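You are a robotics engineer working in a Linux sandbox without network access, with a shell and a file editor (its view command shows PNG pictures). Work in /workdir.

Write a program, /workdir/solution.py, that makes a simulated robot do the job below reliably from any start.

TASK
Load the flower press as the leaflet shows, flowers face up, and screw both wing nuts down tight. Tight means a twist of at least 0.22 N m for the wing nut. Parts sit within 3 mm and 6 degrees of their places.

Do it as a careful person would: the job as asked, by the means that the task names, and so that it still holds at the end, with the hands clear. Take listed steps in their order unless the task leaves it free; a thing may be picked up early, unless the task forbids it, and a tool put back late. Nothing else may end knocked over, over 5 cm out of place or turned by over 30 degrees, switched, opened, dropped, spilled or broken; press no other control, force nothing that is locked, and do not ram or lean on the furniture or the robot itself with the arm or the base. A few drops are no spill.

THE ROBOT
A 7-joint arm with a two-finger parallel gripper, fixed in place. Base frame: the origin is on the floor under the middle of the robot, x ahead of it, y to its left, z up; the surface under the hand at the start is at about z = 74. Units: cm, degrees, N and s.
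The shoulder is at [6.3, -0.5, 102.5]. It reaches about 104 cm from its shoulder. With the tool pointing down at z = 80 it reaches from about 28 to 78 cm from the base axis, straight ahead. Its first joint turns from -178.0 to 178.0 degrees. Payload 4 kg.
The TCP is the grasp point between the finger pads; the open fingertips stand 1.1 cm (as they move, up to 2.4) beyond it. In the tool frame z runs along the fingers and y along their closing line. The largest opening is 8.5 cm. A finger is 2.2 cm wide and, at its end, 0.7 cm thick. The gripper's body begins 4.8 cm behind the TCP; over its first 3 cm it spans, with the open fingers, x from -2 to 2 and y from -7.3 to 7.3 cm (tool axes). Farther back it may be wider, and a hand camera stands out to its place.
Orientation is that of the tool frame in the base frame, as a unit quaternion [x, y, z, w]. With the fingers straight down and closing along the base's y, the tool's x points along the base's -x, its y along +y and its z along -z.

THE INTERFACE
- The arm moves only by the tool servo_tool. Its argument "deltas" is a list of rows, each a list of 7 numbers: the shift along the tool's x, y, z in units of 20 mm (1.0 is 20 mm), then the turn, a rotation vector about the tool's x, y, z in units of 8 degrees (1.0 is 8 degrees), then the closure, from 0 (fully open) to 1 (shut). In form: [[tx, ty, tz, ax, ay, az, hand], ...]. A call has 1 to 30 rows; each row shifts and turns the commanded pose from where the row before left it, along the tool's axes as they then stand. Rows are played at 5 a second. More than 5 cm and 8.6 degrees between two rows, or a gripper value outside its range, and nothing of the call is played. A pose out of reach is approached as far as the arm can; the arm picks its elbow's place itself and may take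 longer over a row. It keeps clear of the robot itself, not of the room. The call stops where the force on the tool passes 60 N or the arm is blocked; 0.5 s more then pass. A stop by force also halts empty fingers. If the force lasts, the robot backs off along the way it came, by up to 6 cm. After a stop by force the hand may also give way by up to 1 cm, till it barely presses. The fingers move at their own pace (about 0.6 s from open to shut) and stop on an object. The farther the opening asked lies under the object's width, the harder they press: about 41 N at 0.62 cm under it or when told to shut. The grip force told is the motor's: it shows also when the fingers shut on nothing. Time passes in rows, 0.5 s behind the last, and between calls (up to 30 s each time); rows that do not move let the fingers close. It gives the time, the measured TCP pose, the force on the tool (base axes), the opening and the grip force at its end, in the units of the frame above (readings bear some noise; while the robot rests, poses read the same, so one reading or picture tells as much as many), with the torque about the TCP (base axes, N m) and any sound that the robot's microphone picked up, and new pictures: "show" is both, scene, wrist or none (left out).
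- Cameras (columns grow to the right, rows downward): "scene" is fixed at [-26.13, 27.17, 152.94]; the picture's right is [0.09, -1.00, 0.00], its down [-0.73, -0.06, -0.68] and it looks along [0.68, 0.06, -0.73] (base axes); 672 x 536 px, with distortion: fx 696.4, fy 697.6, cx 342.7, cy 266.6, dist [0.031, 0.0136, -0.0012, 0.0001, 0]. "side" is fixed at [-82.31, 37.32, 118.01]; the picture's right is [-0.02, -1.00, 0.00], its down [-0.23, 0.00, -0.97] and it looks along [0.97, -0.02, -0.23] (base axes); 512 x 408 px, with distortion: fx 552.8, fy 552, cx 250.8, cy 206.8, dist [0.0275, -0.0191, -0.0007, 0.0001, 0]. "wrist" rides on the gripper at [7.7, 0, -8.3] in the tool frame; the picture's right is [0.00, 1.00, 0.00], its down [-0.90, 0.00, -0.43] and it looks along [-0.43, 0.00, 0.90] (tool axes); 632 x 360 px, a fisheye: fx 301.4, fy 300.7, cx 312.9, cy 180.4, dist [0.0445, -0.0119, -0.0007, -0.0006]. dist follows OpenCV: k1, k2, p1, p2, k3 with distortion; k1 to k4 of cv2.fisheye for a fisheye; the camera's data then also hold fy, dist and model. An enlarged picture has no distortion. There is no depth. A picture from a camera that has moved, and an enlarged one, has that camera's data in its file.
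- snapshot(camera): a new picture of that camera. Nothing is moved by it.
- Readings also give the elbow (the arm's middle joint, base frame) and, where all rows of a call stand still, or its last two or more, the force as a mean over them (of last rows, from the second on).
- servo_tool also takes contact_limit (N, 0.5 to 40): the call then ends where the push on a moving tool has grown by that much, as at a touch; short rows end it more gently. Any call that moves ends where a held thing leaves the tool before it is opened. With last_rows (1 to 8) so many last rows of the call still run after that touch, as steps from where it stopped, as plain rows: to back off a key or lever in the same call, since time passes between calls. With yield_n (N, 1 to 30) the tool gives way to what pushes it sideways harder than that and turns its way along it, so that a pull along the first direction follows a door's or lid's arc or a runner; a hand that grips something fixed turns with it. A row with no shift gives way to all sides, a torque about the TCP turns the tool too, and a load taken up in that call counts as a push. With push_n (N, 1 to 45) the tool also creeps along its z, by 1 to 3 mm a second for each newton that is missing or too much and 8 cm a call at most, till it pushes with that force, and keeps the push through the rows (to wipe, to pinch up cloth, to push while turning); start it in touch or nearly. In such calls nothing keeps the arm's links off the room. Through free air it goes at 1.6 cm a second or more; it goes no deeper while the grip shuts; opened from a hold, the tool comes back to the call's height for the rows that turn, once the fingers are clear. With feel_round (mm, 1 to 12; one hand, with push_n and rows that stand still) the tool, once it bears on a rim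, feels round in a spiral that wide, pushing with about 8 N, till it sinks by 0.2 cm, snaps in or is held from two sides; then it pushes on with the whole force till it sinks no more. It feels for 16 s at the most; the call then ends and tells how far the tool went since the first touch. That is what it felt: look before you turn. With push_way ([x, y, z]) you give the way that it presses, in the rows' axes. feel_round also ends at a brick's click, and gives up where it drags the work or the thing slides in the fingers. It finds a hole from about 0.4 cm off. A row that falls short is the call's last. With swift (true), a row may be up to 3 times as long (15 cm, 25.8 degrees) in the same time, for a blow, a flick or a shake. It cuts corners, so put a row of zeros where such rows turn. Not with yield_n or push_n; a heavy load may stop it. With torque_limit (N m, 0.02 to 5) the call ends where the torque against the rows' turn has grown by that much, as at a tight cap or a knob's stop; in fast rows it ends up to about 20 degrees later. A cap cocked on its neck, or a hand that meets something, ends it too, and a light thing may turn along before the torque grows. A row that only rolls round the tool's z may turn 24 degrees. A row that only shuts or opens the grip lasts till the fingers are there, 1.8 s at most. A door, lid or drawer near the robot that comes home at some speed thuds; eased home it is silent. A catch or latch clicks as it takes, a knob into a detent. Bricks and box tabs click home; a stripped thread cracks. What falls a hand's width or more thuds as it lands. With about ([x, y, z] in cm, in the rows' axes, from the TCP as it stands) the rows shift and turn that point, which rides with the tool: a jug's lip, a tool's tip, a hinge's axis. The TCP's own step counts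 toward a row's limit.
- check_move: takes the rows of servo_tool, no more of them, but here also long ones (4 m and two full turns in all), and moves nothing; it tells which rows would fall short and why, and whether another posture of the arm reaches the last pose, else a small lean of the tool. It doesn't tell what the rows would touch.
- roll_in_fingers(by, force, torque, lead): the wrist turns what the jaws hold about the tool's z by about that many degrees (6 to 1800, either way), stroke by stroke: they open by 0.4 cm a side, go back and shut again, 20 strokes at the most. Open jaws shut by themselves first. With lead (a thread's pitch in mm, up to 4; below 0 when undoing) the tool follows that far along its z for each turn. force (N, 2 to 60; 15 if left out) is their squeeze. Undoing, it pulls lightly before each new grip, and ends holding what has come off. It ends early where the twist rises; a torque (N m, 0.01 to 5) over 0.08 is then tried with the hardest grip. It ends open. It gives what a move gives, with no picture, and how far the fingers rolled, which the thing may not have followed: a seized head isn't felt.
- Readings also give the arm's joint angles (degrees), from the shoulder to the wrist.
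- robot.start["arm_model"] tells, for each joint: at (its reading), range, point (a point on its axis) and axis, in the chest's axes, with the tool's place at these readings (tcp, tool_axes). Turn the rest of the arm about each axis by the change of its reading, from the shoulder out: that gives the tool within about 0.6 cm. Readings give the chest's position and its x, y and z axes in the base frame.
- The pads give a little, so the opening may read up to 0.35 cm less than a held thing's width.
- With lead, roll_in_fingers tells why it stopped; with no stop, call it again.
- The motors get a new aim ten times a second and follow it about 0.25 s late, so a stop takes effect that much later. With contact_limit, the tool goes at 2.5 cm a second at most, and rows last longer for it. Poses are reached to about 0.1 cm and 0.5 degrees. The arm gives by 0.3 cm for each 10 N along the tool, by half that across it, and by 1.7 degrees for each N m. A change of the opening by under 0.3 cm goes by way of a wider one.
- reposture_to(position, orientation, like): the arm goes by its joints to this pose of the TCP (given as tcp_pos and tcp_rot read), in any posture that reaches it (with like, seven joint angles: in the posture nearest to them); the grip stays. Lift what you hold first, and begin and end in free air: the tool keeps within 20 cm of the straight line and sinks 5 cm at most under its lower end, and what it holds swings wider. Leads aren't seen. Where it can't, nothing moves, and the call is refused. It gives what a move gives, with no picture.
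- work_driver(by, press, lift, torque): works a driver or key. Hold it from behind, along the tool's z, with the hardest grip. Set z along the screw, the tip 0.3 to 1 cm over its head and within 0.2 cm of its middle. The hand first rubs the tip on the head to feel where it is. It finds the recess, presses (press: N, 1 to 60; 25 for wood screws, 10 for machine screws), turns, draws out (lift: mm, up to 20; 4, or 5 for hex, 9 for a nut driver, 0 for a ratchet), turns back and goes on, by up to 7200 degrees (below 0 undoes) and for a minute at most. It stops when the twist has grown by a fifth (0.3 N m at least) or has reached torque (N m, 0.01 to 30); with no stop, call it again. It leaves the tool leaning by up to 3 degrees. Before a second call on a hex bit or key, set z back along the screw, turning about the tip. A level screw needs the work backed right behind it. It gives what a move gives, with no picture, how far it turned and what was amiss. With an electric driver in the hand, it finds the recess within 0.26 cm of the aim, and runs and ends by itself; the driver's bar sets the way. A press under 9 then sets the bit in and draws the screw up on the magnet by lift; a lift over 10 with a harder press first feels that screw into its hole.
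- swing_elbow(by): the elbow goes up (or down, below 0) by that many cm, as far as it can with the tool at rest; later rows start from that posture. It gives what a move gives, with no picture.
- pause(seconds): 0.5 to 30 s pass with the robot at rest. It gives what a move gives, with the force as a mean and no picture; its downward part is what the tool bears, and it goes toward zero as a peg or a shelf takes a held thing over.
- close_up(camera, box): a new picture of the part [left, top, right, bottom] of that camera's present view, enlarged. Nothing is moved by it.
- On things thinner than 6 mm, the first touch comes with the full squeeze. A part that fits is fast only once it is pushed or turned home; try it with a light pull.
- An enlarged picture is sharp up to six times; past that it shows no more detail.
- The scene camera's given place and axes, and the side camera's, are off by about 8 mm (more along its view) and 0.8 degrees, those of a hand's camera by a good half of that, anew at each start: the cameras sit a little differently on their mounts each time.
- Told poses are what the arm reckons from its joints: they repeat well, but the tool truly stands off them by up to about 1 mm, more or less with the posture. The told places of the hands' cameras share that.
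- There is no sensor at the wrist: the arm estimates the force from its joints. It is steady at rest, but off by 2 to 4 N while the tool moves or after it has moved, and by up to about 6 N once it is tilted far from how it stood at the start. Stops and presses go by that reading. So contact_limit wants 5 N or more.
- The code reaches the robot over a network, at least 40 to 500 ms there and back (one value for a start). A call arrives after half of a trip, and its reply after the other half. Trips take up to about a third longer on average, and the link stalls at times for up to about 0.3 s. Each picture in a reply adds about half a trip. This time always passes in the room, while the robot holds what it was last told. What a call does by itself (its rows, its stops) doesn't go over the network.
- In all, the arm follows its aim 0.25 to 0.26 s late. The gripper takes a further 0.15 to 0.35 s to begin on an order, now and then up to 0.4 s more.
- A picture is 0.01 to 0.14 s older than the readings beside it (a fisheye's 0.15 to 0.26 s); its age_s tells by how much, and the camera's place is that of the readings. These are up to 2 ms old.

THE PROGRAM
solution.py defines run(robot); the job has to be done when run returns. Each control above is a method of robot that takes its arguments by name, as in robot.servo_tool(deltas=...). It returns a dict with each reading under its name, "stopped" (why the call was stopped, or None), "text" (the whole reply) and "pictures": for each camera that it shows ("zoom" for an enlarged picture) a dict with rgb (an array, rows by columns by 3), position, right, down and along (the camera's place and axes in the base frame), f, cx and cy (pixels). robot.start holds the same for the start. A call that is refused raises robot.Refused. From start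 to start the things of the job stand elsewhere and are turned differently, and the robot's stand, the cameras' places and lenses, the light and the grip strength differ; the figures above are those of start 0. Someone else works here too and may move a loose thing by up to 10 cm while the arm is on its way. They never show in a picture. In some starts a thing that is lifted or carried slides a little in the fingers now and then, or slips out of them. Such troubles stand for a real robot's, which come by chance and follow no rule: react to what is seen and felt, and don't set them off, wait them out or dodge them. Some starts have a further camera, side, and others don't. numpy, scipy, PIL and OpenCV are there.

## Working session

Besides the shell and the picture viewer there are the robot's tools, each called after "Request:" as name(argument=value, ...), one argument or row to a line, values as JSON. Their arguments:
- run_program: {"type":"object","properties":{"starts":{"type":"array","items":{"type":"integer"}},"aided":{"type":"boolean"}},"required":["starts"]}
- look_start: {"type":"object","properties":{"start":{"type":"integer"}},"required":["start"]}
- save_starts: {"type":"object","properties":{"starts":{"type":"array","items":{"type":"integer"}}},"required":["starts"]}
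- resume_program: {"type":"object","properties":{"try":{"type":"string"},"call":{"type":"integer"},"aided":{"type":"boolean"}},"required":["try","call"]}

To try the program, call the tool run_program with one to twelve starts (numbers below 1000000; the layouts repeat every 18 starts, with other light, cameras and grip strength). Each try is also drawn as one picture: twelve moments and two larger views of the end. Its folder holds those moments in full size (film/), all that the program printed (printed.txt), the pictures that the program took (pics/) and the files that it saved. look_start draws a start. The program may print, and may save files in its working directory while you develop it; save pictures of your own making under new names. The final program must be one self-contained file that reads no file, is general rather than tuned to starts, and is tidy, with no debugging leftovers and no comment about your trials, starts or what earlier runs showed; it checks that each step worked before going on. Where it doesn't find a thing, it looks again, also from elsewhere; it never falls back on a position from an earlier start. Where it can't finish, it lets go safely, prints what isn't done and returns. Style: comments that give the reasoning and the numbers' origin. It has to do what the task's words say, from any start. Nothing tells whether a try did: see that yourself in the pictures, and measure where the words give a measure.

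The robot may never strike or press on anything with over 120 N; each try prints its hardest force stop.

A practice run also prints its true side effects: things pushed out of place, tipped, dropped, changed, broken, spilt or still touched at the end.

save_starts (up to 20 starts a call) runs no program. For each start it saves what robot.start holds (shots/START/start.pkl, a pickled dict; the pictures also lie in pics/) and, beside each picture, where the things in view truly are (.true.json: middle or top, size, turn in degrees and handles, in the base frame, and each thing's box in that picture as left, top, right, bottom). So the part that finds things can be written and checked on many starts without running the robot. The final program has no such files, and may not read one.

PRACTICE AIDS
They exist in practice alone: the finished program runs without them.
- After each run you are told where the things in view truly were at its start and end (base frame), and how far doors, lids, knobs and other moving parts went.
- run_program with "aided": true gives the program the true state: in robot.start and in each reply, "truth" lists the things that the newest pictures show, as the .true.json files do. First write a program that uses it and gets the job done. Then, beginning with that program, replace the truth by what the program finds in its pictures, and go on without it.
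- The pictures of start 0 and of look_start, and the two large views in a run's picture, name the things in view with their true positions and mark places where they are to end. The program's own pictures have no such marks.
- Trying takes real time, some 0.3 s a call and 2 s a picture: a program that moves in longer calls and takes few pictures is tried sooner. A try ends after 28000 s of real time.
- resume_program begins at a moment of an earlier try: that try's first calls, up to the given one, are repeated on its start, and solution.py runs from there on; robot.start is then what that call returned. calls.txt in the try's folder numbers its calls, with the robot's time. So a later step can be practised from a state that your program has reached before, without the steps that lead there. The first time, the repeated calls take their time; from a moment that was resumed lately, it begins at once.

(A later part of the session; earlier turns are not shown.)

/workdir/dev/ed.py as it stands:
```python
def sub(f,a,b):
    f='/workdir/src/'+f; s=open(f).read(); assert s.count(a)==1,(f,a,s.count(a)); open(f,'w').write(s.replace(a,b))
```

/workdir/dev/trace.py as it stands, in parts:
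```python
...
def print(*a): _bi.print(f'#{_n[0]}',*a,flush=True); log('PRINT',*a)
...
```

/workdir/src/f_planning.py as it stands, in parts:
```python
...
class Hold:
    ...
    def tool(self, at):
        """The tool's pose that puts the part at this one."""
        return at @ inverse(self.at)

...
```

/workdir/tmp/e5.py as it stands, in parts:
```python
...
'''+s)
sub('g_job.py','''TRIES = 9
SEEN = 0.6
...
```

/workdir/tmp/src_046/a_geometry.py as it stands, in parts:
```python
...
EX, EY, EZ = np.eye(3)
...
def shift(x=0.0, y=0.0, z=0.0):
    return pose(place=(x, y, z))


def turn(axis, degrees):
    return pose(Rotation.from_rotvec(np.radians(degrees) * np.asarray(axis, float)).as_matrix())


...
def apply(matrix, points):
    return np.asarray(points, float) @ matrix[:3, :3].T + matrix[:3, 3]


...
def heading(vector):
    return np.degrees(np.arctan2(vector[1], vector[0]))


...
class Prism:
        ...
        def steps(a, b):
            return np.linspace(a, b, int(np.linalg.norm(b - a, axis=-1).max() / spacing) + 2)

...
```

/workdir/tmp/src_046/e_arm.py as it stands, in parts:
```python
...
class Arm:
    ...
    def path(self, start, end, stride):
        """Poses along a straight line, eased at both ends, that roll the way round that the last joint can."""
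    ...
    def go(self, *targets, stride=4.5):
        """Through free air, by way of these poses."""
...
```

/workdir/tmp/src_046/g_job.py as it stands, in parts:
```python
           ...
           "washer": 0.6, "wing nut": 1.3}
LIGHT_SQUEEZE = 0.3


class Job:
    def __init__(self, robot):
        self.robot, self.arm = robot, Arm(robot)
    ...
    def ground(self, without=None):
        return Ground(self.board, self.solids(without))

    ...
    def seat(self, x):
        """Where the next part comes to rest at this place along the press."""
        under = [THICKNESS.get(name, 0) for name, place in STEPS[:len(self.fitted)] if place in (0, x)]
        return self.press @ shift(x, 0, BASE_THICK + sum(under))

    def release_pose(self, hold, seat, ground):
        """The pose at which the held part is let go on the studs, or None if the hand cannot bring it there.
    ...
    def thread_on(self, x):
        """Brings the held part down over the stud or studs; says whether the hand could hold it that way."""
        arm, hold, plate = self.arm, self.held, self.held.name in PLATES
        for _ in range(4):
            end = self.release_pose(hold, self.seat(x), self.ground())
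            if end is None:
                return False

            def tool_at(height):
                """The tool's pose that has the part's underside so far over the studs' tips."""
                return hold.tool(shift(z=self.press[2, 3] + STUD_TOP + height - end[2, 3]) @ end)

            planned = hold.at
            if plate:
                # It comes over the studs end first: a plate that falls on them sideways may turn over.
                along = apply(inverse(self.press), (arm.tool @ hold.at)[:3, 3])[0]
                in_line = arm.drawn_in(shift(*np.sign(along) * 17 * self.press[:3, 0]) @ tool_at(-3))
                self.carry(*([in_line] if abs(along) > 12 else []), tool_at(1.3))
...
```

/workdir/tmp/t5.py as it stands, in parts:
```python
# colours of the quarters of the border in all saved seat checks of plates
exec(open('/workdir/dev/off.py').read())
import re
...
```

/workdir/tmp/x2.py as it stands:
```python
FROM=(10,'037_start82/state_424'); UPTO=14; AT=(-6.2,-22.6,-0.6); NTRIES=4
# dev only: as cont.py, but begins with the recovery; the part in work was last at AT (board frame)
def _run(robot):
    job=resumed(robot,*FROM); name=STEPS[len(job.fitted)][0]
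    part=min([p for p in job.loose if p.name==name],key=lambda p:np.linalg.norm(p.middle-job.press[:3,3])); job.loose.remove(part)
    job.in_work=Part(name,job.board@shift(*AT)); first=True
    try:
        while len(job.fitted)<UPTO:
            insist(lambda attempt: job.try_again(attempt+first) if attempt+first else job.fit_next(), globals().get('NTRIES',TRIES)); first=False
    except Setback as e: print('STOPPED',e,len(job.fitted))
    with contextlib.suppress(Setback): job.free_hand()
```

Request:
resume_program(
  try="046_start100",
  call=245,
)

```text
start 100: the program ran to its end; ended at 649 s after 78 calls; force stops 0; side effects: buffer is still touched; picture: runs/047_start100/film.png
truly, at the start (base frame, cm): felt pad middle [17.8, 53.2, 76.2], turned -45.0 degrees; yellow flower card middle [55.3, 27.0, 76.1], turned -45.0 degrees; felt pad middle [23.5, 58.8, 76.2], turned -45.0 degrees; blue flower card middle [49.6, 21.4, 76.1], turned -45.0 degrees; felt pad middle [29.1, 64.5, 76.2], turned -45.0 degrees; pink flower card middle [61.0, 32.7, 76.1], turned -45.0 degrees; felt pad middle [34.8, 70.1, 76.2], turned -45.0 degrees; press lid middle [66.6, 38.3, 76.5], turned -45.0 degrees; rubber buffer middle [40.0, 37.2, 75.6], turned 58.0 degrees; washer middle [37.6, 45.1, 76.2], turned 135.0 degrees; rubber buffer middle [35.9, 48.4, 75.6], turned -167.0 degrees; washer middle [41.6, 41.2, 76.2], turned 135.0 degrees; wing nut middle [39.5, 26.4, 76.1], turned -109.0 degrees; wing nut middle [25.2, 38.0, 74.5], turned -67.0 degrees; press base middle [46.3, 49.9, 78.5], turned -45.0 degrees; press board middle [49.9, 53.4, 75.1], turned -45.0 degrees
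truly, at the end (base frame, cm): felt pad middle [46.4, 49.9, 78.8], turned -44.0 degrees; yellow flower card middle [46.3, 49.9, 77.1], turned -44.0 degrees; felt pad middle [46.3, 49.9, 78.1], turned -45.0 degrees; blue flower card middle [46.3, 49.8, 77.8], turned -44.0 degrees; felt pad middle [46.2, 49.9, 76.8], turned -45.0 degrees; pink flower card middle [46.4, 49.9, 78.5], turned -45.0 degrees; felt pad middle [46.3, 49.8, 77.5], turned -45.0 degrees; press lid middle [46.4, 49.9, 79.5], turned -45.0 degrees; rubber buffer middle [50.5, 45.7, 82.6], turned 53.0 degrees; washer middle [37.6, 45.1, 76.2], turned 135.0 degrees; rubber buffer middle [42.2, 54.0, 80.4], turned -179.0 degrees; washer middle [41.6, 41.2, 76.2], turned 135.0 degrees; wing nut middle [39.5, 26.4, 76.1], turned -109.0 degrees; wing nut middle [25.2, 38.0, 74.5], turned -67.0 degrees; press base middle [46.3, 49.8, 78.5], turned -45.0 degrees; press board middle [49.9, 53.4, 75.1], turned -45.0 degrees
#22 0 0 True 0.85 False 0.56 [-1.2, -1.1, 1.8] False -0.02 [ 0.04 -0.05] 1.75
#27 0.1 0 True 0.86 False 0.62 [-4.7, -0.6, 3.1] False -0.0 [ 0.16 -0.05] 1.75
#32 -0.1 0 True 0.9 False 0.9 [-1.7, -0.6, 5.5] True 0.85 [-0.06 -0.07] 1.75
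#37 0 0.1 True 0.9 False 0.9 [-4.3, -0.9, 5.9] True 0.88 [0.04 0.1 ] 1.75
#40 0 -0.1 False -0.03 None -0.03 [-1.7, -0.8, 1.9] None -0.03 [ 0.04 -0.12] 1.75
#45 0.07 0.07 True 0.89 False 0.88 [-3.8, -2.1, 7.0] True 0.86 [0.06 0.09] 1.75
#50 -0.07 -0.07 False -0.03 None -0.03 [-2.4, -0.6, 2.0] None -0.03 [-0.11 -0.07] 1.75
#58 0.15 0 True 0.88 False 0.86 [-3.6, -2.1, 5.9] True 0.86 [ 0.17 -0.01] 1.75
#63 -0.15 0 True 0.88 False 0.87 [-4.9, -1.4, 6.4] True 0.88 [-0.2   0.02] 1.75
#68 0 0.15 True 0.86 False 0.86 [-1.7, -2.4, 7.7] True 0.86 [-0.03  0.13] 1.75
#77 0 -0.15 False -0.01 None -0.01 [-1.4, 0.4, 0.4] None -0.01 [-0.02 -0.13] 1.75
#78 end cpu 2
```

```bash
cd /workdir; cat > tmp/s.py <<'EOF'
import glob,re,collections,numpy as np
for f in sorted(glob.glob('runs/03[347]_start*/trace.txt')+glob.glob('runs/046_start*/trace.txt')):
    name=None; out=[]; pend=False; zin=None
    for l in open(f):
        if l.startswith('GRASP'): name=l.split(' w ')[0][6:]
        m=re.match(r'FIT \d+ look_in_hand .* share (\S+) at \[([^\]]*)\]',l)
        if m and lastcall!='used': zin=float(m[2].split()[2]); zt=p[2]; lastcall='used'
        m=re.match(r'\s+#(\d+) t\S+ (\w+) n=.* p\[([^\]]*)\] F\[([^\]]*)\]',l)
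        if l.startswith('>> slide_down'): pend=True
        if m:
            p=eval(m[3]); lastcall=None
            if pend and name in('buffer','washer'):
                if 'stopped' in l: out.append(f"{name[0]}{zin+p[2]-zt-6.7:+.2f}")
                else: out.append(name[0]+'ok')
            pend=False
    if any('ok' not in o for o in out): print(f[5:-10],*out)
EOF
python tmp/s.py; grep -h "MOUNT" runs/046_start100/trace.txt;  grep -h "find_studs other" runs/046_start{100,87,90,92,84,85}/trace.txt runs/037_start{78,73,74}/trace.txt | cut -c1-120
```

```text
033_start50 b+0.01 b+0.30 b-0.43 b+0.53 b-0.01 b+0.40 b+0.30 b+0.31 bok bok
033_start61 bok b-0.12 b-0.14 bok wok wok wok
037_start73 bok b-0.05 bok wok wok
037_start78 b-0.21 b-0.21 bok b-0.18 bok wok wok
037_start79 b-0.23 bok bok wok wok
037_start83 bok bok wok w-0.15 wok
046_start100 b-0.34 b-0.16 bok b-0.15 b-0.25 b-0.17 b-0.19 b-0.15 b-0.14 b-0.12 b-0.11 b-0.25 bok wok wok wok
046_start87 b-0.09 b-0.09 bok bok wok wok
046_start90 bok b-0.15 b-0.09 bok wok wok
046_start92 bok b-0.16 bok wok wok
MOUNT [4, 4, 4, 4, 3, 3, 2, 2] [ 7.092  0.103 -8.3  ] [-0.285  0.138  0.488] 0.1465477635202319
FIT 9 find_studs other share 0.83 at [ 0.024  0.012 -0.005] yaw 0.05 tilt 0.00 moved [ 0.026 -0.008 -0.005] [0. 0. 0.]
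FIT 8 find_studs other share 0.79 at [ 0.043 -0.03   0.001] yaw 0.02 tilt 0.00 moved [-0.034 -0.009  0.001] [0. 0. 0.]
FIT 9 find_studs other share 0.76 at [ 0.051 -0.011 -0.004] yaw -0.14 tilt 0.00 moved [-0.015 -0.001 -0.004] [ 0.   0.  
FIT 6 find_studs other share 0.74 at [ 0.038 -0.011 -0.019] yaw -0.04 tilt 0.00 moved [ 0.019 -0.034 -0.019] [ 0.  0. -0
FIT 9 find_studs other share 0.83 at [0.009 0.068 0.   ] yaw -0.04 tilt 0.00 moved [ 0.012 -0.001  0.   ] [ 0.  0. -0.]
FIT 9 find_studs other share 0.87 at [0.006 0.037 0.011] yaw -0.02 tilt 0.00 moved [-0.012 -0.021  0.011] [ 0.  0. -0.]
FIT 10 find_studs other share 0.80 at [-0.003  0.023 -0.021] yaw 0.10 tilt 0.00 moved [ 0.015  0.019 -0.021] [0.  0.  0.
FIT 5 find_studs other share 0.84 at [ 0.017 -0.027  0.01 ] yaw -0.01 tilt 0.00 moved [0.036 0.011 0.01 ] [ 0.  0. -0.]
FIT 9 find_studs other share 0.78 at [ 0.037 -0.036 -0.008] yaw -0.07 tilt 0.00 moved [ 0.044 -0.009 -0.008] [ 0.   0.  
```

```bash
cd /workdir; cat > tmp/e.py <<'EOF'
import sys; sys.path.insert(0,'/workdir/dev')
from ed import sub
sub('g_job.py', '''        for _ in range(4):
            end = self.release_pose(hold, self.seat(x), self.ground())
''', '''        for aim in AIMS:
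            end = self.release_pose(hold, self.seat(x), self.ground())
''')
sub('g_job.py', '''            if end is None:
                return False
            arm.go(tool_at(0.3), stride=1)
''', '''            if end is None:
                return False
            end = shift(*apply(turn(EZ, heading(arm.tool[:3, 0])), (*aim, 0))) @ end
            arm.go(tool_at(0.3), stride=1)
''')
sub('g_job.py', '''LIGHT_SQUEEZE = 0.3
''', '''LIGHT_SQUEEZE = 0.3
# Rubber sticks on a stud's chamfer if it is 1 mm off, and one view can be wrong by that much, most of all along the
# tool's x. So after two misses the aim is shifted by these steps.
AIMS = [(0, 0), (0, 0), (-0.1, 0), (0.1, 0), (0, -0.1), (0, 0.1)]
''')
EOF
python tmp/e.py; (echo "FROM=(10,'046_start100/state_245'); UPTO=10; NTRIES=3"; cat dev/cont.py) > tmp/x2.py; dev/exp.sh tmp/x2.py; dev/c.sh 046_start100 563 600 140 | grep -v "settle\|grip n" | head -40
```

```text
 #563 follow n=4 p[42.16, 54.06, 87.71] F[-2.3, -0.6, 0.6] gap 4.55 0.0 
GRASP wing nut w 3.44 open 4.54 tool [-7.03 -24.73 0.85] yaw 67.17 tilt 124.00 roll 88 in hand [0.32 -0. 2.67] yaw 90.00 tilt 119.61 next 2.
 #565 follow n=20 p[21.66, 36.32, 77.68] F[-3.2, -0.6, 0.1] gap 4.55 0.1 
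FIT 214 take wing nut share 0.77 at [-6.29 -22.53 -0.22] yaw -22.91 tilt 117.03 moved [-0.12 0.08 0.15] [0.6 0.2 2.5]
FIT 215 take wing nut share 0.78 at [-6.29 -22.52 -0.24] yaw -22.44 tilt 117.01 moved [-0.11 -0.06 0.25] [0.6 0.2 1.5]
 #567 follow n=11 {'contact_limit': 7} p[23.65, 37.43, 76.27] F[-3.6, -0.4, 0.4] gap 4.55 0.1 
 #572 follow n=5 p[23.78, 37.5, 77.41] F[-3.1, -1.5, 0.0] gap 3.43 8.6 
 #573 follow n=23 p[32.11, 40.2, 81.08] F[-0.6, -1.9, -0.5] gap 3.14 0.1 stopped in row 14: the held thing left the tool
!! lay_down: the arm stopped short (stopped in row 14: the held thing left the tool
!! fit_next: the arm stopped short (stopped in row 14: the held thing left the tool
PRINT Trying again: the arm stopped short (stopped in row 14: the held thing left the tool
 #574 follow n=10 p[30.81, 41.32, 90.18] F[-1.7, -0.1, 0.7] gap 3.14 0.1 
 #576 follow n=10 p[49.12, 44.36, 88.97] F[-2.5, -0.7, 0.8] gap 8.51 0.1 
 #578 follow n=6 p[49.16, 44.34, 91.39] F[-2.2, -0.4, -0.1] gap 8.51 0.0 
 #580 follow n=7 p[41.4, 44.83, 98.26] F[-2.4, 0.4, 1.5] gap 8.51 0.2 
 #582 follow n=16 p[50.0, 37.85, 98.04] F[-2.0, -1.8, 0.3] gap 8.51 0.1 
 #584 follow n=16 p[53.4, 30.02, 98.25] F[-2.5, -2.2, 1.3] gap 8.51 0.1 
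 #586 follow n=16 p[54.16, 33.54, 98.23] F[-3.1, -2.9, 1.0] gap 8.51 0.0 
 #588 follow n=11 p[34.35, 53.44, 98.13] F[-2.9, 0.0, 0.9] gap 8.51 0.0 
 #590 follow n=16 p[26.63, 56.91, 98.29] F[-1.0, -2.0, 0.7] gap 8.51 0.0 
 #592 follow n=16 p[30.13, 57.62, 98.17] F[-1.2, -0.6, -0.2] gap 8.51 0.2 
 #594 follow n=11 p[32.96, 33.81, 84.34] F[-3.1, -2.6, 1.4] gap 8.51 0.0 
 #596 follow n=5 p[37.97, 38.8, 84.12] F[-3.5, 0.7, -0.2] gap 8.51 0.0 
GRASP wing nut w 3.44 open 4.54 tool [-1.79 -20.95 2.24] yaw 85.05 tilt 176.45 roll 18 in hand [1.21 -0. 1.42] yaw 90.00 tilt 64.12 next 10.
 #599 follow n=16 p[30.21, 36.42, 80.45] F[-3.5, -1.0, 0.4] gap 4.52 0.0 
```

Request:
resume_program(
  try="046_start100",
  call=245,
)

```text
start 100: the program ran to its end; ended at 535 s after 25 calls; force stops 0; side effects: none; picture: runs/048_start100/film.png
truly, at the start (base frame, cm): felt pad middle [17.8, 53.2, 76.2], turned -45.0 degrees; yellow flower card middle [55.3, 27.0, 76.1], turned -45.0 degrees; felt pad middle [23.5, 58.8, 76.2], turned -45.0 degrees; blue flower card middle [49.6, 21.4, 76.1], turned -45.0 degrees; felt pad middle [29.1, 64.5, 76.2], turned -45.0 degrees; pink flower card middle [61.0, 32.7, 76.1], turned -45.0 degrees; felt pad middle [34.8, 70.1, 76.2], turned -45.0 degrees; press lid middle [66.6, 38.3, 76.5], turned -45.0 degrees; rubber buffer middle [40.0, 37.2, 75.6], turned 58.0 degrees; washer middle [37.6, 45.1, 76.2], turned 135.0 degrees; rubber buffer middle [35.9, 48.4, 75.6], turned -167.0 degrees; washer middle [41.6, 41.2, 76.2], turned 135.0 degrees; wing nut middle [39.5, 26.4, 76.1], turned -109.0 degrees; wing nut middle [25.2, 38.0, 74.5], turned -67.0 degrees; press base middle [46.3, 49.9, 78.5], turned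 -45.0 degrees; press board middle [49.9, 53.4, 75.1], turned -45.0 degrees
truly, at the end (base frame, cm): felt pad middle [46.3, 49.9, 78.8], turned -45.0 degrees; yellow flower card middle [46.3, 49.9, 77.1], turned -45.0 degrees; felt pad middle [46.3, 49.9, 78.1], turned -45.0 degrees; blue flower card middle [46.3, 49.9, 77.8], turned -45.0 degrees; felt pad middle [46.2, 49.9, 76.8], turned -45.0 degrees; pink flower card middle [46.4, 49.9, 78.5], turned -45.0 degrees; felt pad middle [46.3, 49.9, 77.5], turned -45.0 degrees; press lid middle [46.3, 49.9, 79.5], turned -45.0 degrees; rubber buffer middle [50.5, 45.8, 80.4], turned 71.0 degrees; washer middle [37.6, 45.1, 76.2], turned 135.0 degrees; rubber buffer middle [42.2, 54.1, 80.4], turned -178.0 degrees; washer middle [41.6, 41.2, 76.2], turned 135.0 degrees; wing nut middle [39.5, 26.4, 76.1], turned -109.0 degrees; wing nut middle [25.2, 38.0, 74.5], turned -67.0 degrees; press base middle [46.3, 49.9, 78.5], turned -45.0 degrees; press board middle [49.9, 53.4, 75.1], turned -45.0 degrees
#25 end cpu 2
```

```bash
cd /workdir; sed -i 's/^LIGHT_SQUEEZE = 0.3/LIGHT_SQUEEZE = 0.45/' src/g_job.py; python - <<'EOF'
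import cv2,glob,json,numpy as np
ims=[]
for s in range(18):
    f=glob.glob(f'shots/{s}/pics/*scene.png')[0]; im=cv2.imread(f); ims.append(cv2.resize(im[0:330,0:560],(392,231),interpolation=cv2.INTER_AREA))
cv2.imwrite('tmp/m.png',np.vstack([np.hstack(ims[i:i+3]) for i in range(0,18,3)]))
EOF
dev/exp.sh; cp -r src tmp/src_049
```

```text
(no output)
```

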